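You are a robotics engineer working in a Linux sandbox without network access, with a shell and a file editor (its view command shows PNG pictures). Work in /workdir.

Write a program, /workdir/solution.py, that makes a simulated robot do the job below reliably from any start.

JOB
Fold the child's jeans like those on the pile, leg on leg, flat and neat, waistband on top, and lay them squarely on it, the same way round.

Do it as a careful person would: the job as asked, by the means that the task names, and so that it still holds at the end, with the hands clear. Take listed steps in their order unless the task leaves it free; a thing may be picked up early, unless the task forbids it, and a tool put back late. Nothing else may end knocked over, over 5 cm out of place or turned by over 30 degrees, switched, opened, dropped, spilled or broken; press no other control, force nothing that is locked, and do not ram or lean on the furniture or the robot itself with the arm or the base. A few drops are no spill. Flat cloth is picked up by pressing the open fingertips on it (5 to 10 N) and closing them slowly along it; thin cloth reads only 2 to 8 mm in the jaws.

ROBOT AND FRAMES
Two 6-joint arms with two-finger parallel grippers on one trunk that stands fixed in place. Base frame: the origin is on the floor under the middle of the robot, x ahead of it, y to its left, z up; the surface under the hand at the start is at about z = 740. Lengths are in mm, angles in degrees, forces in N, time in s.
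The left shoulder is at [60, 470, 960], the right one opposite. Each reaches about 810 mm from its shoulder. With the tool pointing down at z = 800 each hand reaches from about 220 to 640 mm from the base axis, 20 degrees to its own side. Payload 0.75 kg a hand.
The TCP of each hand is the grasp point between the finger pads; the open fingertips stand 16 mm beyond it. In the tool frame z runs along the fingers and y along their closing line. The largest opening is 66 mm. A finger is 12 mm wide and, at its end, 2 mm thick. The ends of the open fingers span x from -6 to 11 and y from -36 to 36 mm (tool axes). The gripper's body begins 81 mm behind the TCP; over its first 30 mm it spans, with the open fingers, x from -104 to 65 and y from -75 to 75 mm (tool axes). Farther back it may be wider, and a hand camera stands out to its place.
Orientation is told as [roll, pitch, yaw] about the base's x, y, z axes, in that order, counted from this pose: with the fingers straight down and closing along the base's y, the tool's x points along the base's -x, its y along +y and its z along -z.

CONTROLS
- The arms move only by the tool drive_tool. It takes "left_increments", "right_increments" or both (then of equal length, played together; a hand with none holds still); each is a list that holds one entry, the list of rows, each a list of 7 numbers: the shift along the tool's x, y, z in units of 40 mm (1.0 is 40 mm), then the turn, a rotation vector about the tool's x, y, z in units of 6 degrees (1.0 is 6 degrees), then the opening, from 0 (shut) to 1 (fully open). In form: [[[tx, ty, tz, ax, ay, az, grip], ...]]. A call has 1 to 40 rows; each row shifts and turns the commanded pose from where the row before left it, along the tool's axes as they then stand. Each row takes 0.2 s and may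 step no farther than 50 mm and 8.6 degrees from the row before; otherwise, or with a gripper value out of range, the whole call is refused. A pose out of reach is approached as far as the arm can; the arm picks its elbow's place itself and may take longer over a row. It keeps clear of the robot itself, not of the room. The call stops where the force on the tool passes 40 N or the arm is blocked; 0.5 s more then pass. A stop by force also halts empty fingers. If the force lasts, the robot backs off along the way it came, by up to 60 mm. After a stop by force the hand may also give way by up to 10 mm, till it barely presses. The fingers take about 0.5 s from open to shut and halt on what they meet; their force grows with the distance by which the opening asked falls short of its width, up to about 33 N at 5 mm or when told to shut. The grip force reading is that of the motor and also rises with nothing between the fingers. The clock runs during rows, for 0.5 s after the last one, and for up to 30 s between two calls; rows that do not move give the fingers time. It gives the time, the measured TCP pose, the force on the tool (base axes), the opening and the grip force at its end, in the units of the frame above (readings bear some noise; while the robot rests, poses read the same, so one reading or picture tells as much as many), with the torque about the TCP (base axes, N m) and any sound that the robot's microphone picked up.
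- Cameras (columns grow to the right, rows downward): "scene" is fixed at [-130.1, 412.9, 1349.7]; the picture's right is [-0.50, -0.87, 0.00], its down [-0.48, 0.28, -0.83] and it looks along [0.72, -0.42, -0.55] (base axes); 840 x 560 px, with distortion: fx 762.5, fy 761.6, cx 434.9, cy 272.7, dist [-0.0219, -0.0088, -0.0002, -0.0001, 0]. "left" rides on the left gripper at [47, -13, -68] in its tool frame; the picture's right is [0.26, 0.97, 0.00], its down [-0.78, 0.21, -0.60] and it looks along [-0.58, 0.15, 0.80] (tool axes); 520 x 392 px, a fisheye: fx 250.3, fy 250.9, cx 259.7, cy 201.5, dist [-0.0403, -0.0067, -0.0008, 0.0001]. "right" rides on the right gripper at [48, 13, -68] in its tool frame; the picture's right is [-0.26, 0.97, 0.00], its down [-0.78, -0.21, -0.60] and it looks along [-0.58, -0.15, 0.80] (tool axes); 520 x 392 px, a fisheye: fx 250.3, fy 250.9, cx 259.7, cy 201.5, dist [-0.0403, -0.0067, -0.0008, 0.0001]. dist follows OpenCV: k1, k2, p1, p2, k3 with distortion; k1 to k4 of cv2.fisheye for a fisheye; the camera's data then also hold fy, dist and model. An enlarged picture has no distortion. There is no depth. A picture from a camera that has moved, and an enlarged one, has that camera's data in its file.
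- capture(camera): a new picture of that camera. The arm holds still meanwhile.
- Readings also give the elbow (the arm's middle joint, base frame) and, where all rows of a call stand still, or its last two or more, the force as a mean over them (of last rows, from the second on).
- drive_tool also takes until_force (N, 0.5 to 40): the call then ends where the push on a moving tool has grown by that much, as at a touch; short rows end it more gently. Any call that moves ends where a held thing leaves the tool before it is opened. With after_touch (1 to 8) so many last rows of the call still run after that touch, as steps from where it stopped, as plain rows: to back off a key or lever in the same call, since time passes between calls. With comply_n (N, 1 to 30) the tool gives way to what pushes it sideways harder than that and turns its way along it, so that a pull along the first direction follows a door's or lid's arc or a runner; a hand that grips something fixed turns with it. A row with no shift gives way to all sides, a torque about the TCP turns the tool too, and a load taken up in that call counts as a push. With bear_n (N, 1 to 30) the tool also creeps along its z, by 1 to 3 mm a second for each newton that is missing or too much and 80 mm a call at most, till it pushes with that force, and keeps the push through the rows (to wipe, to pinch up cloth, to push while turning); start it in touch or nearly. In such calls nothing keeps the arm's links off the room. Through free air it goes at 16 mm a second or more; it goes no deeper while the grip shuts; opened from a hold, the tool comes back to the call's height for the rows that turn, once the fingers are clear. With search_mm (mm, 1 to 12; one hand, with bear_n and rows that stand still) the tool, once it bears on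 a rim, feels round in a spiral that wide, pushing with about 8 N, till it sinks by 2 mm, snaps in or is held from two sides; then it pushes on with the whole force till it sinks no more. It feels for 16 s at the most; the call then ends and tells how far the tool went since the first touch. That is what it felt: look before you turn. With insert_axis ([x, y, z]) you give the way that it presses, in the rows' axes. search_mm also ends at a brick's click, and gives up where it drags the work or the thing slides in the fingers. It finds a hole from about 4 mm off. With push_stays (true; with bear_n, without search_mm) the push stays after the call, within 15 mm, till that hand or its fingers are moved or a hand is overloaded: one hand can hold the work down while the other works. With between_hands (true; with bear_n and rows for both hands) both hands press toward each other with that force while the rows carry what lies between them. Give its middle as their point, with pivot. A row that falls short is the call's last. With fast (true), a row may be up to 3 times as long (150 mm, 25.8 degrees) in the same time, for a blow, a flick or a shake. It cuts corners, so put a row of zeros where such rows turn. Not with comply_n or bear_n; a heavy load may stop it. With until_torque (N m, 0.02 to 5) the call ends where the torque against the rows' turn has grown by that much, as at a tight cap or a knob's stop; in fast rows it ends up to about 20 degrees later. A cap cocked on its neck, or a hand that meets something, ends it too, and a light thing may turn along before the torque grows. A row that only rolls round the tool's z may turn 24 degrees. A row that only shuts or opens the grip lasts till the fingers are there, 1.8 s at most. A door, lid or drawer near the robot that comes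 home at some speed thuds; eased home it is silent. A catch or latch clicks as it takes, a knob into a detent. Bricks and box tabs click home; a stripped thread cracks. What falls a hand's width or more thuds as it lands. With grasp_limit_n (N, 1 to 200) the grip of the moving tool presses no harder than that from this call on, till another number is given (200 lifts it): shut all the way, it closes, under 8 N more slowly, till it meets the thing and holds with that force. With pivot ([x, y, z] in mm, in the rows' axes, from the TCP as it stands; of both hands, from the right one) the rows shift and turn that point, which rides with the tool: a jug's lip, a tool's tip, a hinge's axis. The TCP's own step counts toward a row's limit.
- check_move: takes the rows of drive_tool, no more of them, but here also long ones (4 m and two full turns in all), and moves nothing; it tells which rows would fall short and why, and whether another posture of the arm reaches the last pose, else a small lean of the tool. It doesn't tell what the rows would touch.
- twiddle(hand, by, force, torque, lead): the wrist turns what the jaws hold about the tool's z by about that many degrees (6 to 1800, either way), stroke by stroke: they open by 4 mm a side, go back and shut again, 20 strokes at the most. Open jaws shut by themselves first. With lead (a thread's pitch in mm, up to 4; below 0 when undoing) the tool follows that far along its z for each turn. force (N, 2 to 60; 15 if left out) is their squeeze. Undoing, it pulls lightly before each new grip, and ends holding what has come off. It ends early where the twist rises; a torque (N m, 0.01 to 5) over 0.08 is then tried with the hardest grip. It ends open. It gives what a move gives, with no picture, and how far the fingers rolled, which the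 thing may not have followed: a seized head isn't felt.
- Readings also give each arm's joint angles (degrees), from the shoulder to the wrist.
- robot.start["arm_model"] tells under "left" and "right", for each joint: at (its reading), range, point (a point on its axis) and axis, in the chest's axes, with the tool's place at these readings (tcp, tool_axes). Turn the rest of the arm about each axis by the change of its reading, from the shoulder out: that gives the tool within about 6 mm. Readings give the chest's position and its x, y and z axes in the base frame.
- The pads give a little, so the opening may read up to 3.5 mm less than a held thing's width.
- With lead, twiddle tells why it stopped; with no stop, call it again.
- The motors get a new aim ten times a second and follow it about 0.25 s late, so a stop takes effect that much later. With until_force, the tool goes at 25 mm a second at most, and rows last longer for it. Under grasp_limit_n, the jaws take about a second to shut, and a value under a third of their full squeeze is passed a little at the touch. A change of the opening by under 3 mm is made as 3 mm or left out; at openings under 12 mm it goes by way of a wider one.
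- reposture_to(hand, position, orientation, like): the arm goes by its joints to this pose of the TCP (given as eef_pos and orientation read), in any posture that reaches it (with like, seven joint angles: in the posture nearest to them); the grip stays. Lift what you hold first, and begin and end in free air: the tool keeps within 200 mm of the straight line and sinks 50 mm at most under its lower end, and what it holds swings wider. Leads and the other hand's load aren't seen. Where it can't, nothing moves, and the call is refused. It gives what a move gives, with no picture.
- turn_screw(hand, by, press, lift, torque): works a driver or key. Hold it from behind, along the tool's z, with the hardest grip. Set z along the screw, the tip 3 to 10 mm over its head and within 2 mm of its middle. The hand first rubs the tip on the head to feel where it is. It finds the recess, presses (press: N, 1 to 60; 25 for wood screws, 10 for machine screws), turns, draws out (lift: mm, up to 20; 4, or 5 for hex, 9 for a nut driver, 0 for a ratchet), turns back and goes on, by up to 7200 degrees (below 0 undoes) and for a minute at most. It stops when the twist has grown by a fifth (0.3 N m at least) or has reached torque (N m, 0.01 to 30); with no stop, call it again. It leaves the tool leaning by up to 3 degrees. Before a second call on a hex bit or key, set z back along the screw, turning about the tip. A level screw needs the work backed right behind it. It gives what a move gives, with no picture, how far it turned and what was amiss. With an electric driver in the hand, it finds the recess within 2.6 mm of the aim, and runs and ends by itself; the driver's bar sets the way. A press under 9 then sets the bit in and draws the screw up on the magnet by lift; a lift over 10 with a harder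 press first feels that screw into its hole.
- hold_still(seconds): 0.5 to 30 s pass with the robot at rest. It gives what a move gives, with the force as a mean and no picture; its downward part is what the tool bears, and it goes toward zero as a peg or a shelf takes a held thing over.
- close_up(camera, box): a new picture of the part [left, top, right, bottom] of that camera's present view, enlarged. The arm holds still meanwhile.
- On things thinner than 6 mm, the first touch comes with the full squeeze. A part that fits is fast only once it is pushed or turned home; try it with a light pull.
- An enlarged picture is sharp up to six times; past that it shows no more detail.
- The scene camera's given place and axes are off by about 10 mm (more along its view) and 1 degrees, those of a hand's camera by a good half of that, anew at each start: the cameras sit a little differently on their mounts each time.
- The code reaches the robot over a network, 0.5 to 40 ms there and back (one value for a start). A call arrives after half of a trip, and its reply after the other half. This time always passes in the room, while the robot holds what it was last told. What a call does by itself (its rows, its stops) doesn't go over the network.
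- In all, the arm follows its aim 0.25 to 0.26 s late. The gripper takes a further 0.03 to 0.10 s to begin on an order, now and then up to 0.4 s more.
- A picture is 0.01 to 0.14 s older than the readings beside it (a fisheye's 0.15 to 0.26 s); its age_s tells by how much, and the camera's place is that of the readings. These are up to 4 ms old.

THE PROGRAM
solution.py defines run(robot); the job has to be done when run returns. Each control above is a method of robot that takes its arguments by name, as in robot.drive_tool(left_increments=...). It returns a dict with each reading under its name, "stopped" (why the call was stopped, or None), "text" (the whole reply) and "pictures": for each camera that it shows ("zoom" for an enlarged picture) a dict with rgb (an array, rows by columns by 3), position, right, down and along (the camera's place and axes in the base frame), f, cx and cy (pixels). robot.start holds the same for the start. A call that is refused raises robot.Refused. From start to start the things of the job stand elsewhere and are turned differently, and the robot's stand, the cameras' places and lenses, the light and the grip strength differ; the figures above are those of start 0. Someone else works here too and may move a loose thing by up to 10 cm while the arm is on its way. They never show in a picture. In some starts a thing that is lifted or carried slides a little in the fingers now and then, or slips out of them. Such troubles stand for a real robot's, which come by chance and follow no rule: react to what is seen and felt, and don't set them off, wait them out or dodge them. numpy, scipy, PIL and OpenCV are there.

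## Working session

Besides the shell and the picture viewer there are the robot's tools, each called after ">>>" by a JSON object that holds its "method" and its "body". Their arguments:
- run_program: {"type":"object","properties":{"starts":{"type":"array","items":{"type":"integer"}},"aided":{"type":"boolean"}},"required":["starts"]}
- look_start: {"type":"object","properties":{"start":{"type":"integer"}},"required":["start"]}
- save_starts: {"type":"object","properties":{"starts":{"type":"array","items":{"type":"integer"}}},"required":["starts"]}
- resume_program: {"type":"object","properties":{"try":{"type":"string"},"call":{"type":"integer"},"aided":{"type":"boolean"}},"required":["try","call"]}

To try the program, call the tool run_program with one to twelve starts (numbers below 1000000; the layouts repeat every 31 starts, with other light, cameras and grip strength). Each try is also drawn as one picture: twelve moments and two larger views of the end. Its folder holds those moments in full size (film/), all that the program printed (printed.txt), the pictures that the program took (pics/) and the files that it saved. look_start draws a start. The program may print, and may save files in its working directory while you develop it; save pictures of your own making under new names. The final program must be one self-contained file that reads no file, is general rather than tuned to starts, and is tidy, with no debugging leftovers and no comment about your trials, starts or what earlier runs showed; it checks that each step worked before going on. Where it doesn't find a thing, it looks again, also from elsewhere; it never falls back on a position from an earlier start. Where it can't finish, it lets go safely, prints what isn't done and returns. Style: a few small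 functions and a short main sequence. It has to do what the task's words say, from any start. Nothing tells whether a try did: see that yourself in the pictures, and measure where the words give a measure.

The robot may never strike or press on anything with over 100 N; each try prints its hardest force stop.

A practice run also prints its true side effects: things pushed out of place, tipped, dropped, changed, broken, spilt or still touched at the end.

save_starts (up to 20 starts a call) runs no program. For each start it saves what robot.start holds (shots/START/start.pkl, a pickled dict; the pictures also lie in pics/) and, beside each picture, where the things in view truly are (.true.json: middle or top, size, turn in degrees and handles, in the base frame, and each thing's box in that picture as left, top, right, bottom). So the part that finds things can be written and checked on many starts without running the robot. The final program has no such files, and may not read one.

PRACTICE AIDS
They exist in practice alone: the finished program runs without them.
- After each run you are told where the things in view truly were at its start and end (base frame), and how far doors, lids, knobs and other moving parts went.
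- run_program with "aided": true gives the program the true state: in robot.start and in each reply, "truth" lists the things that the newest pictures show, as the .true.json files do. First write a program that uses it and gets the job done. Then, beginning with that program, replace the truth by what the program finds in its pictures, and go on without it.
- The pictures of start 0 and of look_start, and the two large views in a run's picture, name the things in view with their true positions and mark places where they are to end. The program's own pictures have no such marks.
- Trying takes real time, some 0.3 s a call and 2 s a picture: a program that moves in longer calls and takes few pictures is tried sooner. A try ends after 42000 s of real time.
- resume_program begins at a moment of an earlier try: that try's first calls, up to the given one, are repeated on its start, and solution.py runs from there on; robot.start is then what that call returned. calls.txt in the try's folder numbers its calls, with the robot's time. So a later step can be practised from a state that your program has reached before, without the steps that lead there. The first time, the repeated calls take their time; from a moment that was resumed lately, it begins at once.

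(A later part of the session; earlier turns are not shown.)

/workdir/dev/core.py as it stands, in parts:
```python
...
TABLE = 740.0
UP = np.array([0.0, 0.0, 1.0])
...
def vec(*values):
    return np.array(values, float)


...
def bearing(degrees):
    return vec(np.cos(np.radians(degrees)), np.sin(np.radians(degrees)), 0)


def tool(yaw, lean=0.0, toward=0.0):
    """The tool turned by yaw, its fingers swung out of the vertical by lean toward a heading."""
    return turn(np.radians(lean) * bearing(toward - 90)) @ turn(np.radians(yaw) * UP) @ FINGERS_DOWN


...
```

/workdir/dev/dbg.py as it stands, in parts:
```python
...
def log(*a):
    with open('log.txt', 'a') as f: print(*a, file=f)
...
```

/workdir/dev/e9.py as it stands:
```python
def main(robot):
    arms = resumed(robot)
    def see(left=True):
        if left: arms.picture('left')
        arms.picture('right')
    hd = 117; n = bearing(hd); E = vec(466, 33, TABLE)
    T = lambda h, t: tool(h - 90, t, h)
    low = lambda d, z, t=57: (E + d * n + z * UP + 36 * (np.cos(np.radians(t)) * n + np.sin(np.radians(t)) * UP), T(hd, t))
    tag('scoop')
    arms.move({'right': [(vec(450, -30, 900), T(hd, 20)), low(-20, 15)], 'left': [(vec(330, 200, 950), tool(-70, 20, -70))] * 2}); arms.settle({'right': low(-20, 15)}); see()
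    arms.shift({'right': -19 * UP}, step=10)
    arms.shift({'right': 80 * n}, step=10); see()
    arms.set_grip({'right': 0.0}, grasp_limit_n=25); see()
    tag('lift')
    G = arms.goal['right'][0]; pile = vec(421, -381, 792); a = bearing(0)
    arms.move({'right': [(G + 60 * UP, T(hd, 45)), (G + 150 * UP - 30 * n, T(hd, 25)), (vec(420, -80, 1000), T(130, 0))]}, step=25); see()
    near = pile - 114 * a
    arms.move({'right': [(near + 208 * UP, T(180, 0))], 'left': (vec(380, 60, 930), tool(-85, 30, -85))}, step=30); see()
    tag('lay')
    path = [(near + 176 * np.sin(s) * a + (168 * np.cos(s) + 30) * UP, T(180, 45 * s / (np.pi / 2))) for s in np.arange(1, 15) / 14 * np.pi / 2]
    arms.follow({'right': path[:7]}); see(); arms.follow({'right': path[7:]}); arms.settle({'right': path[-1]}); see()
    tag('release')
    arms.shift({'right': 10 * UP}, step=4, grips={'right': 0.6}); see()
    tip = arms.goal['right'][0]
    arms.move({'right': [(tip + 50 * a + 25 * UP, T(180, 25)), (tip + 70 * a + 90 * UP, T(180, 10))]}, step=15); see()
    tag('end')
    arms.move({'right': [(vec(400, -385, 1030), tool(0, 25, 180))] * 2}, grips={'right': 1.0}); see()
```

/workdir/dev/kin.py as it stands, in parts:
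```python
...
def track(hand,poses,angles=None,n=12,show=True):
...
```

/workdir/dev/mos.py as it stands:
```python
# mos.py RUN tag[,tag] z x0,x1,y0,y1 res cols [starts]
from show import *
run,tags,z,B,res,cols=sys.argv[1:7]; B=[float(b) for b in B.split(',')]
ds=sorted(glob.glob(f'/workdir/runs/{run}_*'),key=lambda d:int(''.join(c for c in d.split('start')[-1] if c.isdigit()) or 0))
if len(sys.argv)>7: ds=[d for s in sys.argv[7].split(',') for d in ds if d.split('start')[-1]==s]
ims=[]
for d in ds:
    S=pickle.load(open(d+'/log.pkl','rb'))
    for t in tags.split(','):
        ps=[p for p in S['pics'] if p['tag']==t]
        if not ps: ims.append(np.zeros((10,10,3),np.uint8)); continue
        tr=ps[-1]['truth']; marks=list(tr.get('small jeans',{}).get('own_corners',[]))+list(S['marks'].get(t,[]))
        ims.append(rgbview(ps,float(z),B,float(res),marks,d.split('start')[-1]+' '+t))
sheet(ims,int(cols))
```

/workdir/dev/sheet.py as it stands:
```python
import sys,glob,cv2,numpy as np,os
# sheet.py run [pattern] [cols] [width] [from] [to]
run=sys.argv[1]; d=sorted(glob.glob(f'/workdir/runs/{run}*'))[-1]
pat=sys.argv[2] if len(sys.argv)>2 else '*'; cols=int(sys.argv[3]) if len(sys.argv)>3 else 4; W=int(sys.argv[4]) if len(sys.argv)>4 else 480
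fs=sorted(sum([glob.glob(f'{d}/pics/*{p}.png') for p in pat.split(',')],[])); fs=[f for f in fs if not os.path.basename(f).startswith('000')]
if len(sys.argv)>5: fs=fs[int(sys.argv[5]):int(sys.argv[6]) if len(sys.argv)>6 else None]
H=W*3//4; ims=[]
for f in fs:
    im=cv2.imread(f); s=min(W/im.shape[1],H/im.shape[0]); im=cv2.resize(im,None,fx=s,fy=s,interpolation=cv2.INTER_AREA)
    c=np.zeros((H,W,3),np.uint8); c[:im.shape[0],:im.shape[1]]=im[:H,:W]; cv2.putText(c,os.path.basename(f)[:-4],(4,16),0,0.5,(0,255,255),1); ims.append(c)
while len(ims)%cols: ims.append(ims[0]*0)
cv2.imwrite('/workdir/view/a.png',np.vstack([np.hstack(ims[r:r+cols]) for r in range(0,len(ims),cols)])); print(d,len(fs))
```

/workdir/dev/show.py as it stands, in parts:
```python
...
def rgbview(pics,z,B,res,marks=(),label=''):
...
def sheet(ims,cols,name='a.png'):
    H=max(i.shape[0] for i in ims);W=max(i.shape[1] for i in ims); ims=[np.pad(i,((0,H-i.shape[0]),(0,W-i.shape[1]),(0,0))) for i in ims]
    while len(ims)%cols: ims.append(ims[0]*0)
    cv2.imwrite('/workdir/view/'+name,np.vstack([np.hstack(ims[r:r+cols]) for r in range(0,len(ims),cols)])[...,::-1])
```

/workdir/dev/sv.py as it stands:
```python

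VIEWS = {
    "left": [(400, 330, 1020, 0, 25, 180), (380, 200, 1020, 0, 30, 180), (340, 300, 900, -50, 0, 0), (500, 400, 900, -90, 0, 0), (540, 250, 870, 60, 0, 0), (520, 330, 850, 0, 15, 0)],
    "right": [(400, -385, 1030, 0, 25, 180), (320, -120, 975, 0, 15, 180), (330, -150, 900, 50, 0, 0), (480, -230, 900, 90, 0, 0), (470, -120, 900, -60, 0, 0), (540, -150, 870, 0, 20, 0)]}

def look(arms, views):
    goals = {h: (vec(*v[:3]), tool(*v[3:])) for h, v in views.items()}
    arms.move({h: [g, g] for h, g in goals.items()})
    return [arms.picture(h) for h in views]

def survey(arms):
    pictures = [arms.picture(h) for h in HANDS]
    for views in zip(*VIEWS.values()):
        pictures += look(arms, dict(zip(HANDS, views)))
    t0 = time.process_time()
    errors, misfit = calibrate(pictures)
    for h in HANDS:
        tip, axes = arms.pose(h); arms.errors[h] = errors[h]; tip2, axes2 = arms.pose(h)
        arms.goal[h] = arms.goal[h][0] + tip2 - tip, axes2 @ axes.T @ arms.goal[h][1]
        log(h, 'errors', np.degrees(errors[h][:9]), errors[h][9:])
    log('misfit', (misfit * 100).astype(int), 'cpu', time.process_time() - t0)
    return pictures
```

```bash
cd /workdir; cat > /tmp/k.py <<'E'
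import sys; sys.path.insert(0,'/workdir/dev')
from kin import *
def T(hd,t,side=-90): return tool(hd+side,t,hd)
for hd,E in ((97,(447,23)),(100,(450,25))):
  for t in (57,):
    n=bearing(hd);E=vec(*E[:2],740)
    low = lambda d, z, t=57: (E + d * n + z * UP + 36 * (np.cos(np.radians(t)) * n + np.sin(np.radians(t)) * UP), T(hd, t))
    G=low(55,-5,t)[0]
    print(hd,E,t); track('right',[low(-20,60,t),low(55,-5,t),(G+50*UP-20*n,T(hd,50)),(G+140*UP-80*n,T(hd,30)),(vec(420,-120,1000),T(130,0))])
E
python3 /tmp/k.py
python3 - <<'E'
s=open('/workdir/dev/e9.py').read()
s=s.replace("hd = 117; n = bearing(hd); E = vec(466, 33, TABLE)","hd = 97; n = bearing(hd); E = vec(447, 23, TABLE)")
s=s.replace("80 * n}, step=10","75 * n}, step=10")
s=s.replace("[(G + 60 * UP, T(hd, 45)), (G + 150 * UP - 30 * n, T(hd, 25)), (vec(420, -80, 1000), T(130, 0))]","[(G + 50 * UP - 20 * n, T(hd, 50)), (G + 140 * UP - 80 * n, T(hd, 30)), (vec(420, -120, 1000), T(130, 0))]")
s=s.replace("T(180, ","T(170, ")
open('/workdir/dev/e9.py','w').write(s)
E
cat dev/core.py dev/dbg.py dev/state.py dev/sv.py dev/e9.py > solution.py
```

```text
97 [447.  23. 740.] 57
[447.  23. 830.] [ 37.  49.  74.  73.  49. -17.]   miss 0 jump 9
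[438.  97. 765.] [ 44.  66.  54.  71.  45. -10.]   miss 0 jump 2
[440.  77. 815.] [44. 56. 58. 57. 47.  3.]   miss 0 jump 1
[448.  18. 905.] [43. 46. 50. 26. 67. 29.]   miss 0 jump 3
[ 420. -120. 1000.] [44. 31. 53.  0. 96.  4.]   miss 0 jump 3
100 [450.  25. 740.] 57
[450.  25. 830.] [ 37.  51.  69.  70.  53. -16.]   miss 0 jump 8
[437.  98. 765.] [44. 68. 49. 69. 49. -9.]   miss 0 jump 2
[441.  79. 815.] [43. 59. 53. 56. 51.  3.]   miss 0 jump 1
[451.  20. 905.] [43. 49. 46. 26. 71. 27.]   miss 0 jump 3
[ 420. -120. 1000.] [44. 31. 53.  0. 96.  4.]   miss 0 jump 3
```

>>> {"method": "resume_program", "body": {"try": "011_start155", "call": 71, "aided": true}}

```text
start 155: the program ran to its end; ended at 103 s after 33 calls; force stops 0; side effects: none; picture: runs/014_start155/film.png
truly, at the start (base frame, mm): small jeans middle [449.0, 107.0, 744.0], its own corners (two of the hem, then the upper outer ends) [[270.0, -217.0, 749.0], [645.0, -207.0, 749.0], [568.0, 435.0, 748.0], [317.0, 428.0, 751.0]], the middle of its top edge [441.0, 432.0, 742.0], 100% lying open; pitcher middle [753.0, 510.0, 825.0], turned -99.0 degrees; folded jeans middle [424.0, -385.0, 779.0], turned -90.0 degrees; folded jeans middle [421.0, -388.0, 753.0], turned -93.0 degrees
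truly, at the end (base frame, mm): small jeans middle [479.0, -384.0, 803.0], its own corners (two of the hem, then the upper outer ends) [[448.0, -451.0, 808.0], [438.0, -429.0, 803.0], [576.0, -390.0, 808.0], [560.0, -399.0, 828.0]], the middle of its top edge [542.0, -282.0, 817.0], 21% lying open; folded jeans middle [424.0, -385.0, 779.0], turned -90.0 degrees; folded jeans middle [421.0, -388.0, 753.0], turned -93.0 degrees
```

```bash
cd /workdir; cut -c1-200 runs/014_start155/log.txt | head -50; python3 dev/sheet.py 014 left,right 5 380
```

```text
      truth own [[349, 152, 760], [363, 175, 752], [428, 32, 777], [427, 49, 789]] box [[531, 82], [438, 282], [294, 212], [404, 5]] top 803.0 neck [532.0, 86.0, 786.0]
== scoop
#1 t=77.5 r goal=[447, 23, 785] off=[1, 8, 22] ang=[ 1.4 -1.3  0.3] F=[-2, -1, 2] w=66.1 J=[72, 49, -21] 
#1 t=77.5 l goal=[330, 200, 950] off=[-2, 1, 6] ang=[-0.2 -0.3  0.2] F=[5, -4, 1] w=66.1 J=[12, 52, -29] 
#2 t=78.4 r goal=[446, 14, 763] off=[1, 10, 23] ang=[ 1.7 -1.5  0.4] F=[-1, 0, 2] w=66.1 J=[72, 49, -22] 
#5 t=79.4 r goal=[446, 14, 744] off=[1, 9, 27] ang=[ 1.8 -0.8  0.3] F=[-7, -7, 8] w=65.5 J=[73, 49, -23] 
      truth own [[349, 153, 759], [364, 175, 752], [429, 40, 791], [429, 75, 810]] box [[528, 87], [437, 283], [294, 213], [408, 11]] top 816.0 neck [526.0, 92.0, 792.0]
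#6 t=81.6 r goal=[437, 89, 744] off=[13, -1, 27] ang=[ 1.7 -1.  -1. ] F=[-4, -11, 8] w=65.9 J=[67, 46, -9] 
      truth own [[348, 158, 758], [363, 179, 751], [425, 48, 799], [418, 62, 795]] box [[527, 89], [437, 287], [292, 219], [404, 24]] top 808.0 neck [526.0, 94.0, 792.0]
#9 t=84.2 r goal=[437, 89, 744] off=[3, 5, 20] ang=[ 1.2 -1.2  0. ] F=[3, 0, 1] w=11.9 J=[67, 46, -9] {'grasp_limit_n': 25}
== lift
      truth own [[366, -175, 912], [384, -165, 891], [402, -128, 1051], [396, -127, 1036]] box [[486, -102], [432, -32], [324, -190], [369, -215]] top 1063.0 neck [450.0, -34.0, 1018.0]
#12 t=88.1 r goal=[420, -120, 1000] off=[0, 1, -5] ang=[ 0.7  0.7 -0.6] F=[7, 6, 0] w=11.9 J=[-4, 96, 6] 
      truth own [[299, -455, 918], [308, -437, 897], [302, -401, 1058], [296, -404, 1043]] box [[356, -331], [261, -304], [272, -491], [319, -489]] top 1070.0 neck [270.0, -301.0, 1028.0]
#15 t=90.8 r goal=[307, -381, 1000] off=[2, 1, 0] ang=[ 1.9 -0.3 -0.4] F=[5, 2, -2] w=11.9 J=[-3, 80, -59] 
#15 t=90.8 l goal=[380, 60, 930] off=[-2, 5, 15] ang=[-0.7 -1.1  0.3] F=[-4, 5, 0] w=66.1 J=[25, 48, -46] 
== lay
      truth own [[409, -454, 861], [412, -433, 839], [444, -405, 999], [432, -408, 987]] box [[470, -433], [424, -298], [337, -336], [376, -495]] top 1005.0 neck [415.0, -297.0, 979.0]
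#18 t=93.0 r goal=[431, -381, 941] off=[-2, 1, 5] ang=[ 1.8 -1.  -0.1] F=[-8, 0, -4] w=11.9 J=[4, 97, -70] 
      truth own [[442, -450, 802], [437, -429, 801], [516, -402, 875], [500, -405, 868]] box [[535, -430], [518, -294], [338, -337], [378, -495]] top 879.0 neck [511.0, -293.0, 858.0]
#21 t=95.0 r goal=[483, -381, 822] off=[2, 7, 11] ang=[ 2.  -1.8 -0.1] F=[-8, -1, 4] w=11.9 J=[10, 116, -72] 
      truth own [[441, -450, 802], [437, -429, 801], [517, -404, 867], [501, -407, 861]] box [[534, -433], [518, -298], [336, -338], [377, -496]] top 874.0 neck [513.0, -297.0, 852.0]
#22 t=95.8 r goal=[481, -388, 811] off=[4, 11, 15] ang=[ 2.9 -1.5  0. ] F=[-8, 0, 8] w=11.9 J=[10, 119, -71] 
== release
      truth own [[440, -450, 803], [437, -429, 802], [520, -404, 872], [491, -407, 874]] box [[541, -437], [522, -299], [335, -338], [377, -496]] top 884.0 neck [516.0, -300.0, 855.0]
#25 t=97.0 r goal=[481, -388, 821] off=[2, 10, 4] ang=[ 2.7 -0.6  0.2] F=[2, 2, 4] w=39.4 J=[9, 120, -71] 
      truth own [[449, -450, 809], [438, -429, 803], [576, -390, 806], [560, -400, 827]] box [[593, -423], [544, -282], [342, -338], [383, -494]] top 835.0 neck [542.0, -282.0, 814.0]
#28 t=99.5 r goal=[551, -388, 911] off=[0, 2, -9] ang=[1.8 1.1 0. ] F=[10, 2, 0] w=40.0 J=[0, 94, -71] 
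      truth own [[448, -451, 808], [438, -429, 803], [576, -390, 808], [560, -400, 827]] box [[597, -423], [543, -282], [342, -338], [383, -494]] top 836.0 neck [542.0, -282.0, 818.0]
== end
#31 t=102.5 r goal=[400, -385, 1030] off=[2, -1, -4] ang=[ 1.9 -0.1  0.3] F=[6, 0, 1] w=65.9 J=[2, 113, 12] 
/workdir/runs/014_start155 20
```

View /workdir/view/a.png

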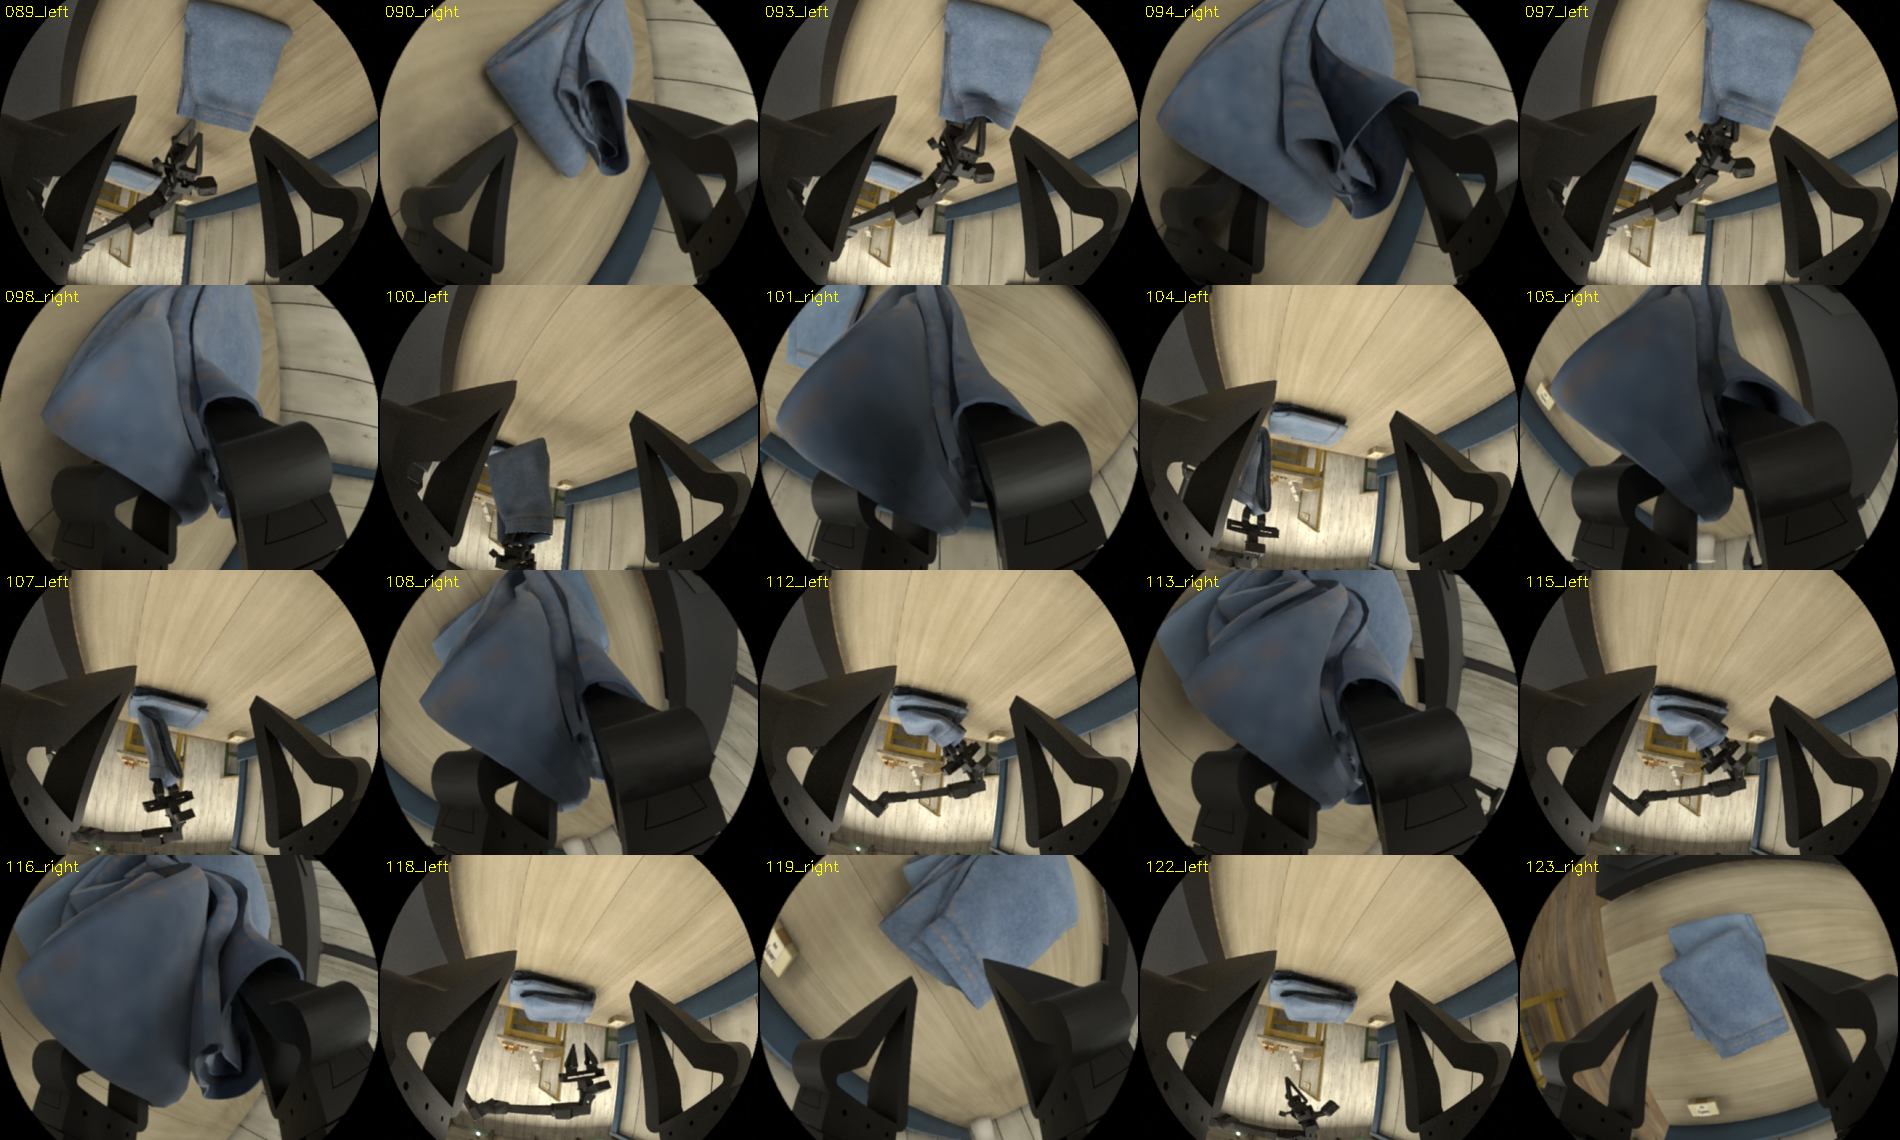

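```bash
cd /workdir/dev
cat > /tmp/v.py <<'E'
import sys; sys.path.insert(0,'/workdir/dev')
from show import *
S3=pickle.load(open('/workdir/runs/014_start155/log.pkl','rb'))
c=rgbview([p for p in S3['pics'] if p['tag']=='end' and p['hand']=='right'],815,[270,630,-540,-250],0.7,[],'end')
import glob
f=sorted(glob.glob('/workdir/runs/014_start155/film/*')); print(f)
ims=[cv2.resize(cv2.imread(x)[...,::-1],None,fx=0.62,fy=0.62) for x in f[-3:]]
a=cv2.imread('/workdir/runs/014_start155/pics/115_left.png')[...,::-1][130:330,130:400]; b=cv2.imread('/workdir/runs/014_start155/pics/122_left.png')[...,::-1][110:310,130:400]
sheet([c]+[cv2.resize(x[::-1,::-1],None,fx=2,fy=2,interpolation=cv2.INTER_CUBIC) for x in (a,b)]+ims,3)
E
python3 /tmp/v.py
```

```text
['/workdir/runs/014_start155/film/00_72s.png', '/workdir/runs/014_start155/film/01_78s.png', '/workdir/runs/014_start155/film/02_78s.png', '/workdir/runs/014_start155/film/03_84s.png', '/workdir/runs/014_start155/film/04_84s.png', '/workdir/runs/014_start155/film/05_91s.png', '/workdir/runs/014_start155/film/06_91s.png', '/workdir/runs/014_start155/film/07_96s.png', '/workdir/runs/014_start155/film/08_96s.png', '/workdir/runs/014_start155/film/09_103s.png', '/workdir/runs/014_start155/film/10_103s.png', '/workdir/runs/014_start155/film/11_103s.png']
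```

View /workdir/view/a.png

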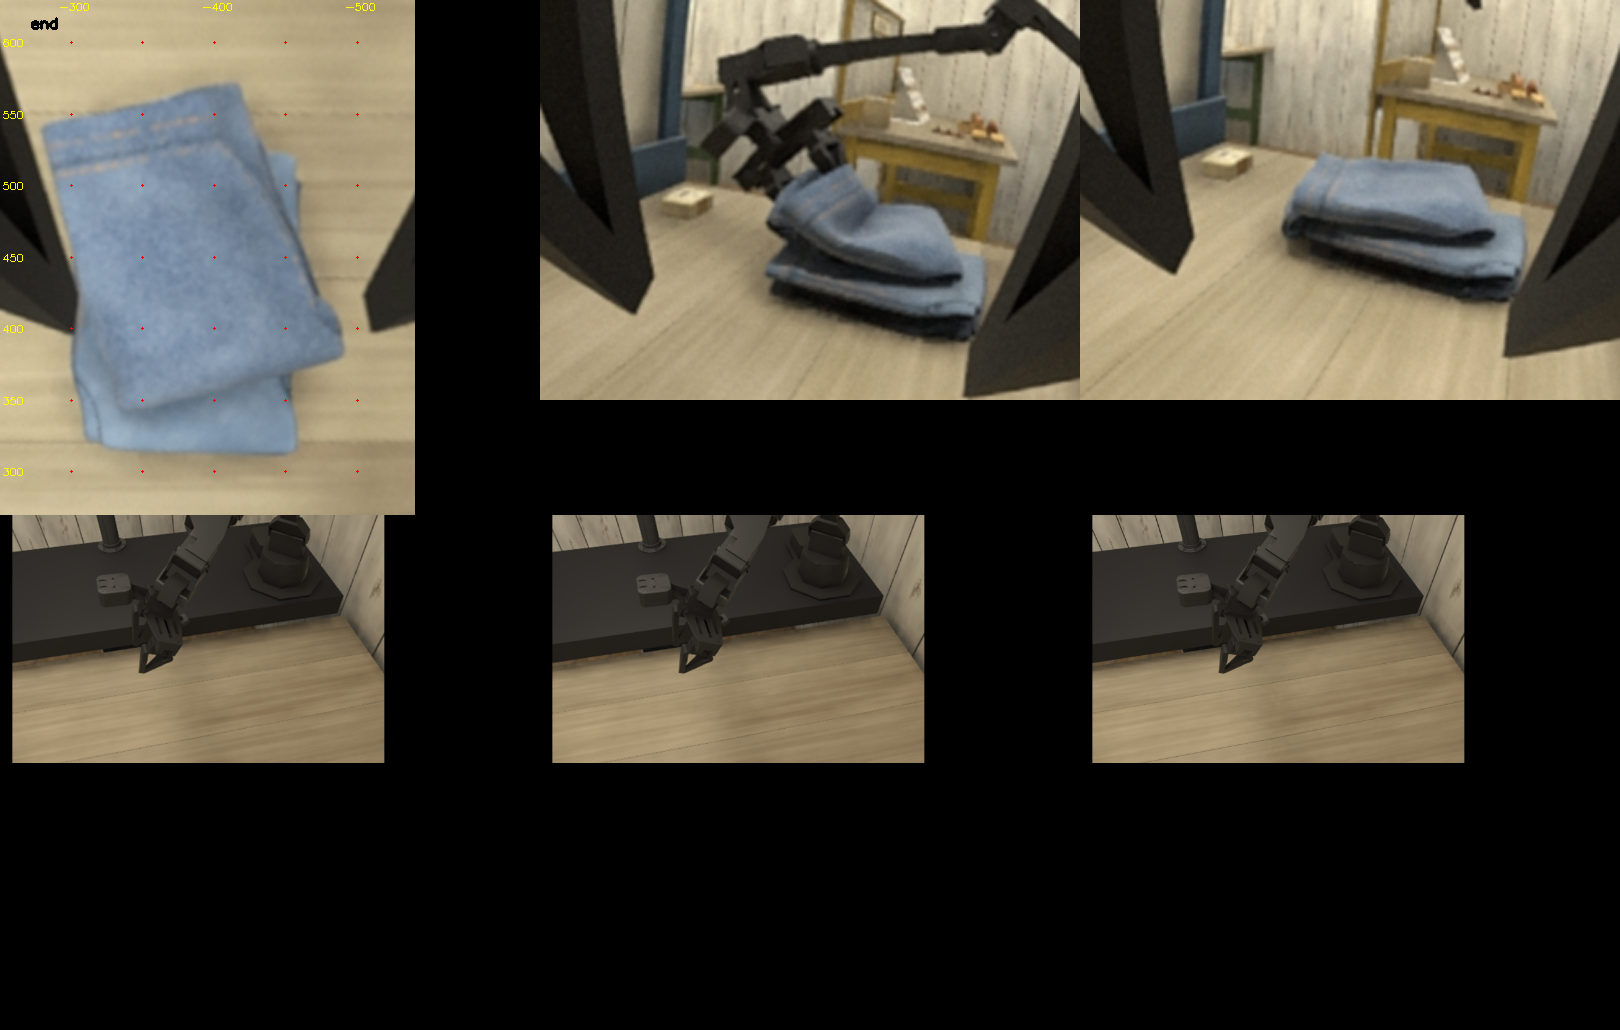

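```bash
cd /workdir/dev
cat > /tmp/v.py <<'E'
import sys; sys.path.insert(0,'/workdir/dev')
from show import *
ims=[]
for s in (9,26):
    ims.append(cv2.resize(cv2.imread(f'/workdir/shots/{s}/pics/000_scene.png')[...,::-1],None,fx=0.7,fy=0.7))
S=pickle.load(open('/workdir/runs/010_start26/log.pkl','rb'))
ims.append([p for p in S['pics'] if p['tag']=='survey' and p['hand']=='right'][1]['rgb'])
sheet(ims,3)
import json
print(sorted({(t['centre'][2],t['top_z']) for s in range(31) for f in glob.glob(f'/workdir/shots/{s}/pics/*.true.json') for t in json.load(open(f))['things'] if t['name']=='small jeans'}))
print(sorted({(tuple(t['size']),tuple(t['foot_top_z'])) for s in range(31) for f in glob.glob(f'/workdir/shots/{s}/pics/*.true.json') for t in json.load(open(f))['things'] if t['name']=='folded jeans'}))
E
python3 /tmp/v.py
```

```text
[(744.0, 759.0), (745.0, 762.0), (745.0, 767.0)]
[((186.0, 241.0, 26.0), (738.0, 767.0)), ((186.0, 241.0, 26.0), (766.0, 792.0)), ((186.0, 241.0, 26.0), (766.0, 794.0))]
```

View /workdir/view/a.png

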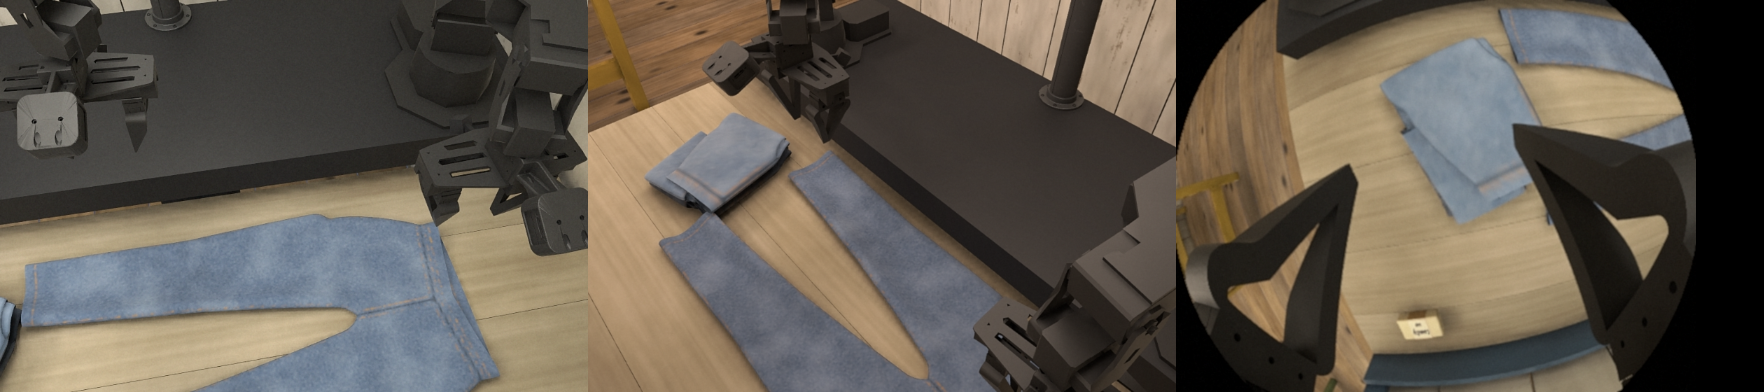

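```bash
cd /workdir/dev; python3 mos.py 010 after 752 130,640,-290,530 1.35 3 15,14,26,8,0,155,62,93,217; for s in 15 14 26 8; do grep -E "^(left|right) \(|out of reach" ../runs/010_start$s/log.txt | cut -c1-210; done; grep -v "^ *!!" ../runs/010_start15/log.txt | sed -n '/grasp/,/after/p' | cut -c1-170
```

```text
left (130, 132, 53, np.float64(-43.644849108761505), 40)
right (605, 148, -45, np.float64(38.355150891238495), 28)
left (130, 132, 18, np.float64(-68.03490557874309), 16)
right (605, 148, -50, np.float64(43.965094421256914), 40)
left (130, 132, 18, np.float64(-72.13355635370593), 0)
right (605, 148, -45, np.float64(44.86644364629407), 0)
left (130, 132, 18, np.float64(-65.12894285301928), 0)
right (605, 148, -45, np.float64(51.87105714698071), 24)
== grasp
#21 t=21.8 l goal=[732, 295, 770] off=[-1, -3, 1] ang=[-0.2  0.7 -0.3] F=[-11, 1, 3] w=65.9 
#21 t=21.8 r goal=[690, -228, 770] off=[-1, 5, 4] ang=[0.6 0.3 0.1] F=[-1, -1, 2] w=65.9 
#22 t=22.5 l goal=[733, 298, 769] off=[2, -3, 4] ang=[ 0.  -0.2 -0.5] F=[3, 0, 1] w=65.9 
#22 t=22.5 r goal=[692, -233, 766] off=[0, 7, 5] ang=[1.2 0.2 0.1] F=[2, 1, 2] w=65.9 
      truth own [[331, -201, 749], [706, -244, 749], [723, 401, 748], [473, 429, 751]] box [[723, 401], [473, 429], [331, -201], [706, -244]] top 759.0 neck [596.0, 416.0
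#25 t=23.8 l goal=[733, 298, 736] off=[5, -3, 14] ang=[-0.6 -0.6  0. ] F=[-11, 2, 10] w=65.9 
#25 t=23.8 r goal=[692, -233, 733] off=[3, 7, 15] ang=[ 0.9 -0.8  0.2] F=[-10, -4, 9] w=65.9 
      truth own [[330, -198, 749], [681, -224, 757], [734, 377, 744], [487, 429, 751]] box [[734, 377], [487, 429], [330, -198], [702, -218]] top 767.0 neck [610.0, 411.0
#26 t=25.6 l goal=[710, 274, 736] off=[11, -1, 14] ang=[-0.7 -1.3  0.3] F=[11, -1, 8] w=2.9 
#26 t=25.6 r goal=[671, -207, 733] off=[10, 3, 14] ang=[ 1.6 -1.5 -0.4] F=[12, 3, 10] w=5.1 
#27 t=26.8 l goal=[710, 274, 736] off=[11, -1, 14] ang=[-0.7 -1.4  0.4] F=[10, -1, 8] w=2.9 
#27 t=26.8 r goal=[671, -207, 733] off=[10, 3, 14] ang=[ 1.6 -1.5 -0.4] F=[12, 2, 9] w=5.1 
== arc
      truth own [[329, -198, 749], [530, -178, 844], [661, 314, 810], [486, 430, 751]] box [[636, 385], [486, 430], [329, -198], [514, -212]] top 864.0 neck [607.0, 409.0
#30 t=30.0 l goal=[577, 279, 871] off=[1, 0, -20] ang=[0.4 1.4 0.6] F=[12, -4, -2] w=2.6 
#30 t=30.0 r goal=[524, -177, 854] off=[-2, 2, -21] ang=[-0.3  1.7 -0.7] F=[9, 7, -1] w=2.2 
      truth own [[329, -198, 749], [380, -156, 785], [559, 293, 772], [486, 429, 751]] box [[590, 408], [486, 429], [329, -198], [436, -213]] top 791.0 neck [589.0, 404.0
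#32 t=33.1 l goal=[447, 302, 765] off=[5, -3, 7] ang=[-0.3 -0.7 -0.1] F=[2, -1, 2] w=2.6 
#32 t=33.1 r goal=[376, -168, 765] off=[3, 6, 8] ang=[ 1.  -0.5 -0.2] F=[1, 2, 1] w=2.2 
      truth own [[329, -198, 749], [376, -159, 777], [555, 294, 771], [486, 429, 751]] box [[589, 409], [486, 429], [329, -198], [437, -213]] top 791.0 neck [588.0, 404.0
#33 t=33.8 l goal=[442, 305, 758] off=[6, -3, 7] ang=[-0.4 -1.   0.1] F=[1, -2, 2] w=2.6 
#33 t=33.8 r goal=[373, -174, 757] off=[3, 9, 8] ang=[ 1.4 -0.7  0. ] F=[1, 2, 2] w=2.2 
== release
      truth own [[329, -198, 749], [396, -140, 771], [482, 407, 799], [486, 430, 750]] box [[594, 413], [486, 430], [329, -198], [436, -213]] top 799.0 neck [591.0, 412.0
#37 t=35.1 l goal=[442, 305, 758] off=[6, -2, 6] ang=[-0.3 -0.8  0.2] F=[0, -1, 1] w=65.9 
#37 t=35.1 r goal=[373, -174, 757] off=[2, 6, 7] ang=[ 1.1 -0.5 -0. ] F=[0, 0, 2] w=65.6 
      truth own [[329, -198, 748], [324, -165, 762], [460, 420, 774], [486, 430, 748]] box [[591, 413], [460, 422], [329, -198], [436, -213]] top 784.0 neck [586.0, 413.0
#38 t=36.3 l goal=[442, 305, 838] off=[-3, 2, -14] ang=[0.8 1.4 0.2] F=[0, 1, -5] w=65.9 
#38 t=36.3 r goal=[373, -174, 837] off=[-4, -1, -14] ang=[-0.8  1.6  0.2] F=[0, 0, -3] w=65.6 
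== after
```

View /workdir/view/a.png

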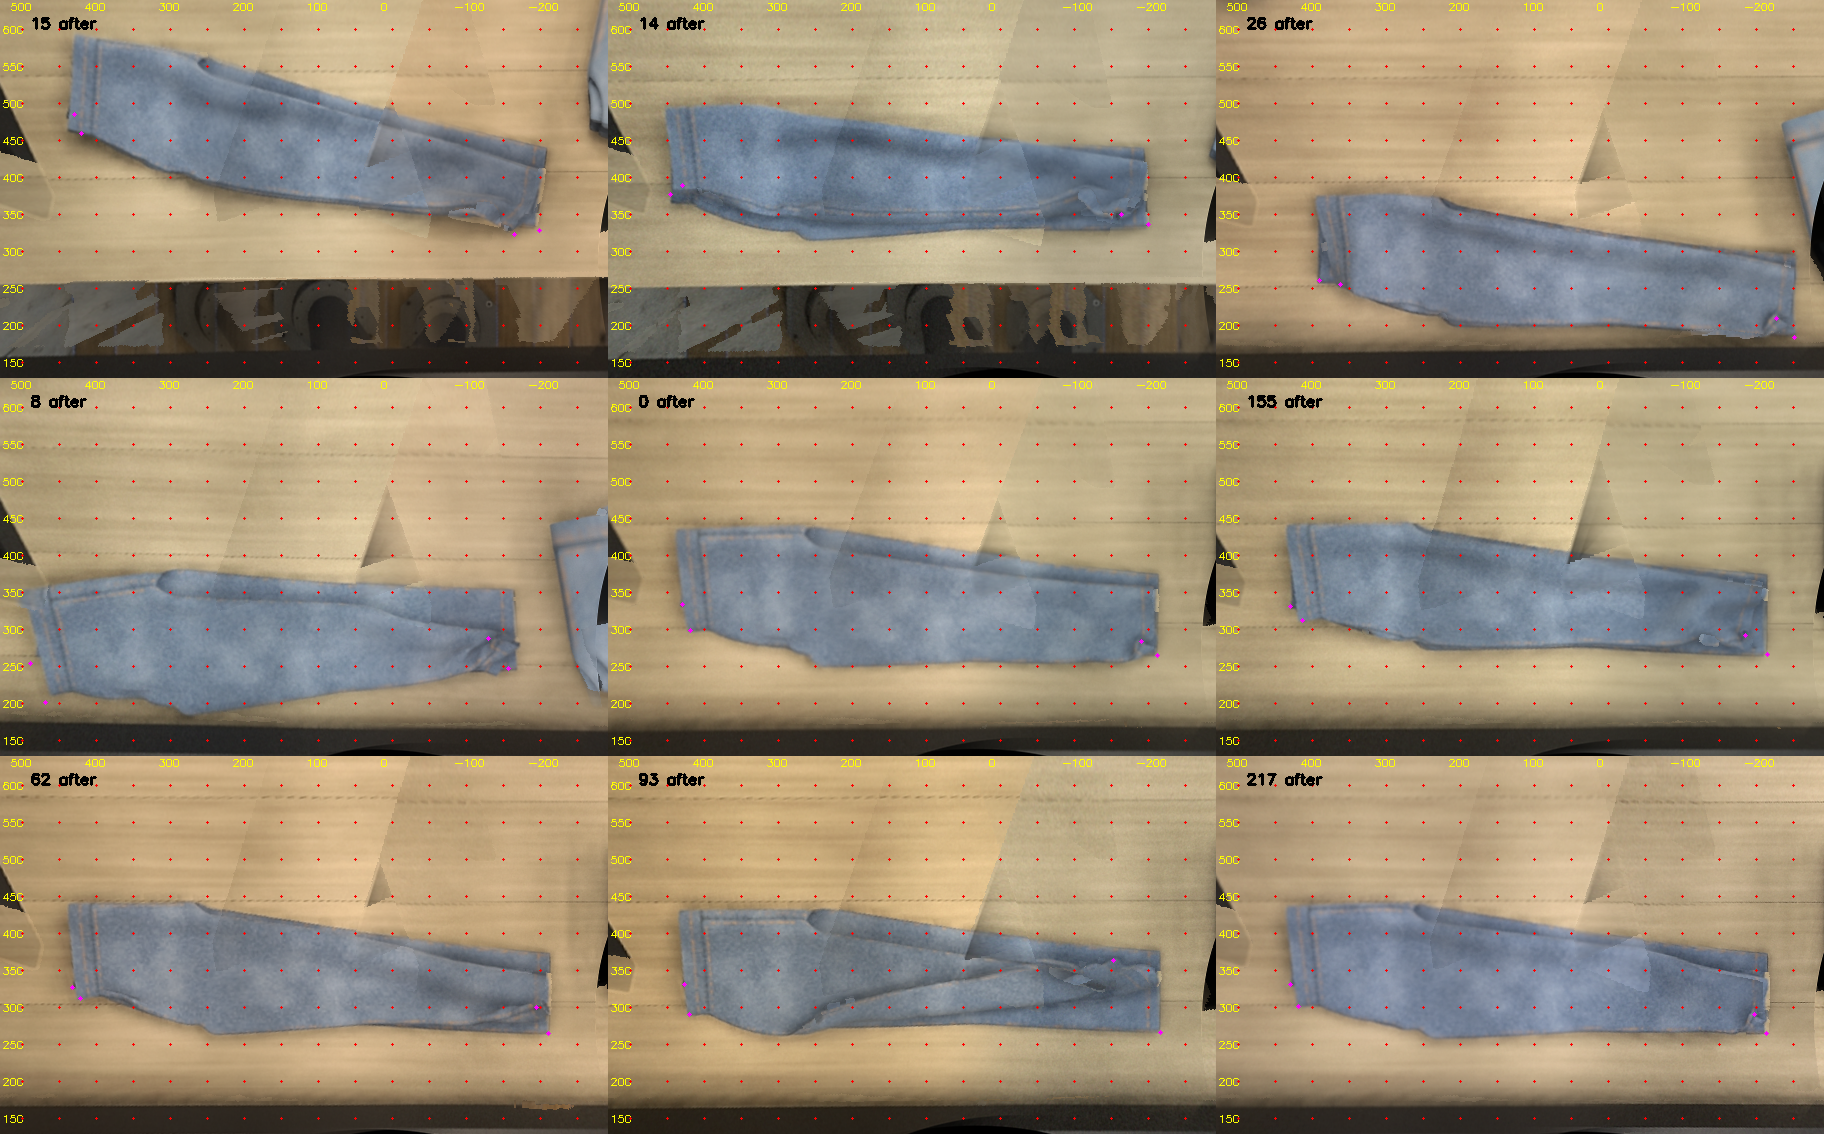

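```bash
cd /workdir/dev; for s in 8 14; do grep -E "errors|misfit" ../runs/010_start$s/log.txt | cut -c1-150;  sed -n '/== grasp/,/== after/p' ../runs/010_start$s/log.txt | sed 's/box.*neck/neck/; s/ang=\[[^]]*\]//' | cut -c1-150 | grep -vE "^#(21|27|37|38) "; done
```

```text
left errors [ 0.5  0.6 -1.1  1.6 -1.   2.   0.5  0.1  0.1] [-0.4  2.5 -3.5]
right errors [-0.9 -0.7  0.4 -2.5  3.2 -1.5  0.  -0.1  0.3] [-2.2 -2.2 -1.5]
misfit [ 5  5  4 15  4  5  5  9  7  9 11  9  4  5] cpu 2.221531637
== grasp
#22 t=22.5 l goal=[536, 403, 764] off=[4, -3, 5]  F=[3, -1, 2] w=65.9 
#22 t=22.5 r goal=[608, -108, 762] off=[0, 6, 8]  F=[3, 1, 2] w=65.9 
      truth own [[253, -162, 749], [629, -113, 747], [488, 516, 748], [238, 485, 751]] neck [361.0, 501.0, 742.0]
#25 t=23.7 l goal=[536, 403, 731] off=[4, -3, 11]  F=[-3, 1, 14] w=65.9 
#25 t=23.7 r goal=[608, -108, 729] off=[3, 7, 19]  F=[-10, -7, 12] w=65.9 
      truth own [[249, -156, 749], [585, -85, 746], [506, 511, 747], [256, 488, 751]] neck [378.0, 503.0, 742.0]
#26 t=25.6 l goal=[506, 390, 731] off=[14, 0, 11]  F=[10, 0, 13] w=4.3 
#26 t=25.6 r goal=[583, -87, 729] off=[12, 4, 20]  F=[12, 7, 10] w=3.9 
== arc
      truth own [[249, -156, 749], [438, -96, 841], [415, 474, 866], [255, 488, 751]] neck [377.0, 501.0, 751.0]
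#30 t=30.2 l goal=[379, 363, 871] off=[0, 0, -7]  F=[6, -3, -2] w=3.9 
#30 t=30.2 r goal=[434, -93, 854] off=[-3, -1, -17]  F=[5, 6, -2] w=3.9 
      truth own [[249, -156, 749], [307, -113, 779], [203, 460, 768], [255, 489, 749]] neck [325.0, 493.0, 767.0]
#32 t=33.2 l goal=[247, 355, 765] off=[6, -3, 5]  F=[2, 0, 3] w=3.9 
#32 t=33.2 r goal=[288, -118, 765] off=[3, 4, 8]  F=[0, 2, 3] w=3.9 
      truth own [[249, -156, 749], [303, -115, 770], [202, 463, 757], [255, 489, 749]] neck [326.0, 494.0, 767.0]
#33 t=33.9 l goal=[241, 358, 760] off=[7, -4, 4]  F=[2, -3, 3] w=3.9 
#33 t=33.9 r goal=[285, -122, 757] off=[2, 5, 8]  F=[-1, 1, 3] w=3.9 
== release
      truth own [[249, -156, 749], [310, -119, 770], [202, 467, 748], [255, 489, 748]] neck [327.0, 494.0, 767.0]
      truth own [[248, -156, 748], [294, -128, 776], [202, 469, 746], [255, 489, 748]] neck [326.0, 494.0, 767.0]
== after
left errors [-2.  -0.5  0.3  5.   1.7 -0.8 -0.9 -0.  -0.1] [4.4 2.4 7.5]
right errors [ 0.2 -0.4  0.3  1.2 -0.1  2.  -0.3 -0.5 -0.1] [-2.1  2.3 -3.7]
misfit [ 5  7  6 12  6  6  8  9  8  8  9  8  6  7] cpu 2.5278440380000005
== grasp
#22 t=22.8 l goal=[653, 348, 765] off=[2, -5, 5]  F=[3, -1, 1] w=66.0 
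#22 t=22.8 r goal=[699, -170, 769] off=[-2, 7, 1]  F=[-8, -3, 3] w=66.0 
      truth own [[341, -203, 749], [718, -174, 749], [610, 462, 748], [359, 443, 751]] neck [482.0, 453.0, 742.0]
#25 t=24.0 l goal=[653, 348, 732] off=[3, -4, 14]  F=[-9, 1, 12] w=66.0 
#25 t=24.0 r goal=[699, -170, 736] off=[1, 7, 13]  F=[-10, -3, 10] w=66.0 
      truth own [[338, -200, 749], [694, -160, 752], [626, 455, 747], [375, 445, 751]] neck [498.0, 452.0, 742.0]
#26 t=25.7 l goal=[623, 336, 732] off=[11, -3, 14]  F=[11, -2, 11] w=3.6 
#26 t=25.7 r goal=[676, -146, 736] off=[8, 2, 13]  F=[10, 2, 6] w=5.2 
== arc
      truth own [[337, -200, 749], [536, -142, 844], [507, 436, 847], [375, 445, 751]] neck [499.0, 452.0, 743.0]
#30 t=30.1 l goal=[493, 315, 871] off=[-1, 0, -12]  F=[7, -3, -2] w=2.1 
#30 t=30.1 r goal=[525, -143, 854] off=[-3, 1, -19]  F=[7, 6, -3] w=2.9 
      truth own [[337, -200, 749], [383, -143, 786], [392, 430, 781], [377, 446, 749]] neck [499.0, 445.0, 752.0]
#32 t=33.1 l goal=[361, 314, 765] off=[5, -4, 6]  F=[1, 0, 1] w=2.1 
#32 t=33.1 r goal=[378, -161, 765] off=[1, 5, 8]  F=[1, 2, 1] w=2.9 
      truth own [[337, -200, 749], [380, -146, 778], [391, 430, 780], [377, 446, 749]] neck [499.0, 445.0, 752.0]
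#33 t=33.8 l goal=[355, 317, 759] off=[6, -5, 6]  F=[2, -2, 2] w=2.1 
#33 t=33.8 r goal=[376, -166, 757] off=[0, 7, 9]  F=[1, 3, 2] w=2.9 
== release
      truth own [[337, -200, 749], [394, -122, 775], [389, 431, 780], [377, 446, 749]] neck [500.0, 446.0, 750.0]
      truth own [[337, -199, 749], [350, -163, 777], [389, 430, 780], [377, 446, 749]] neck [500.0, 446.0, 750.0]
== after
```

```bash
cd /workdir/dev; python3 - <<'E'
import pickle,re
S=pickle.load(open('/workdir/runs/010_start217/log.pkl','rb'))
print(S['map'][0][4][:500])
rows={}
for h,y,yaw,lean,t in S['map']:
    if h=='scoop': continue
    m=re.findall(r'row 3[^\n]*?short by ([\d.]+)',t)
    rows.setdefault((h,y,lean),[]).append(f"{yaw}:{100+float(m[0]):.0f}" if m else f'{yaw}:?')
for k,v in rows.items():
    if k[1] in(300,-220,-400): print(k,' '.join(v))
E
grep -h "out of reach" ../runs/010_start*/log.txt | cut -c1-200 | head -5;  sed -n '/== arc/,/== after/p' ../runs/010_start26/log.txt | grep '^#3[23]' | cut -c1-150
```

```text
left hand would fall short: row 3 (row 3: the arm would meet the robot's body; short by 110.0 mm and 0.0 degrees; no clear posture reaches the last pose from here)
('left', 300, -20) -90:210 -45:208 0:180 45:208 90:210 135:210
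('left', 300, 0) -90:234 -45:236 0:201 45:234 90:232 135:239
('left', 300, 20) -90:277 -45:267 0:268 45:267 90:332 135:?
('right', -400, -20) -90:211 -45:209 0:179 45:209 90:211 135:211
('right', -400, 0) -90:236 -45:236 0:203 45:237 90:235 135:238
('right', -400, 20) -90:332 -45:277 0:270 45:270 90:278 135:274
('right', -220, -20) -90:211 -45:208 0:182 45:208 90:211 135:211
('right', -220, 0) -90:234 -45:236 0:202 45:236 90:234 135:238
('right', -220, 20) -90:331 -45:267 0:266 45:267 90:277 135:273
   !! right hand out of reach, approached as far as the arm can: row 6 (row 6: joint 6 at its end (1 is at the shoulder); short by 2.0 mm and 3.0 degrees)
   !! right hand out of reach, approached as far as the arm can: row 6 (row 6: joint 6 at its end (1 is at the shoulder); short by 2.0 mm and 4.0 degrees)
#32 t=33.5 l goal=[240, 260, 765] off=[6, -1, 5] ang=[-0.2 -0.8  0.4] F=[2, 0, 2] w=2.4 
#32 t=33.5 r goal=[223, -215, 765] off=[5, 6, 8] ang=[ 1.2 -0.6  0.1] F=[2, 1, 3] w=4.9 
#33 t=34.2 l goal=[234, 261, 760] off=[9, -1, 5] ang=[-0.1 -1.2  0.3] F=[1, -1, 3] w=2.4 
#33 t=34.2 r goal=[218, -221, 757] off=[5, 6, 8] ang=[ 1.3 -0.8  0. ] F=[1, 2, 2] w=4.9 
```

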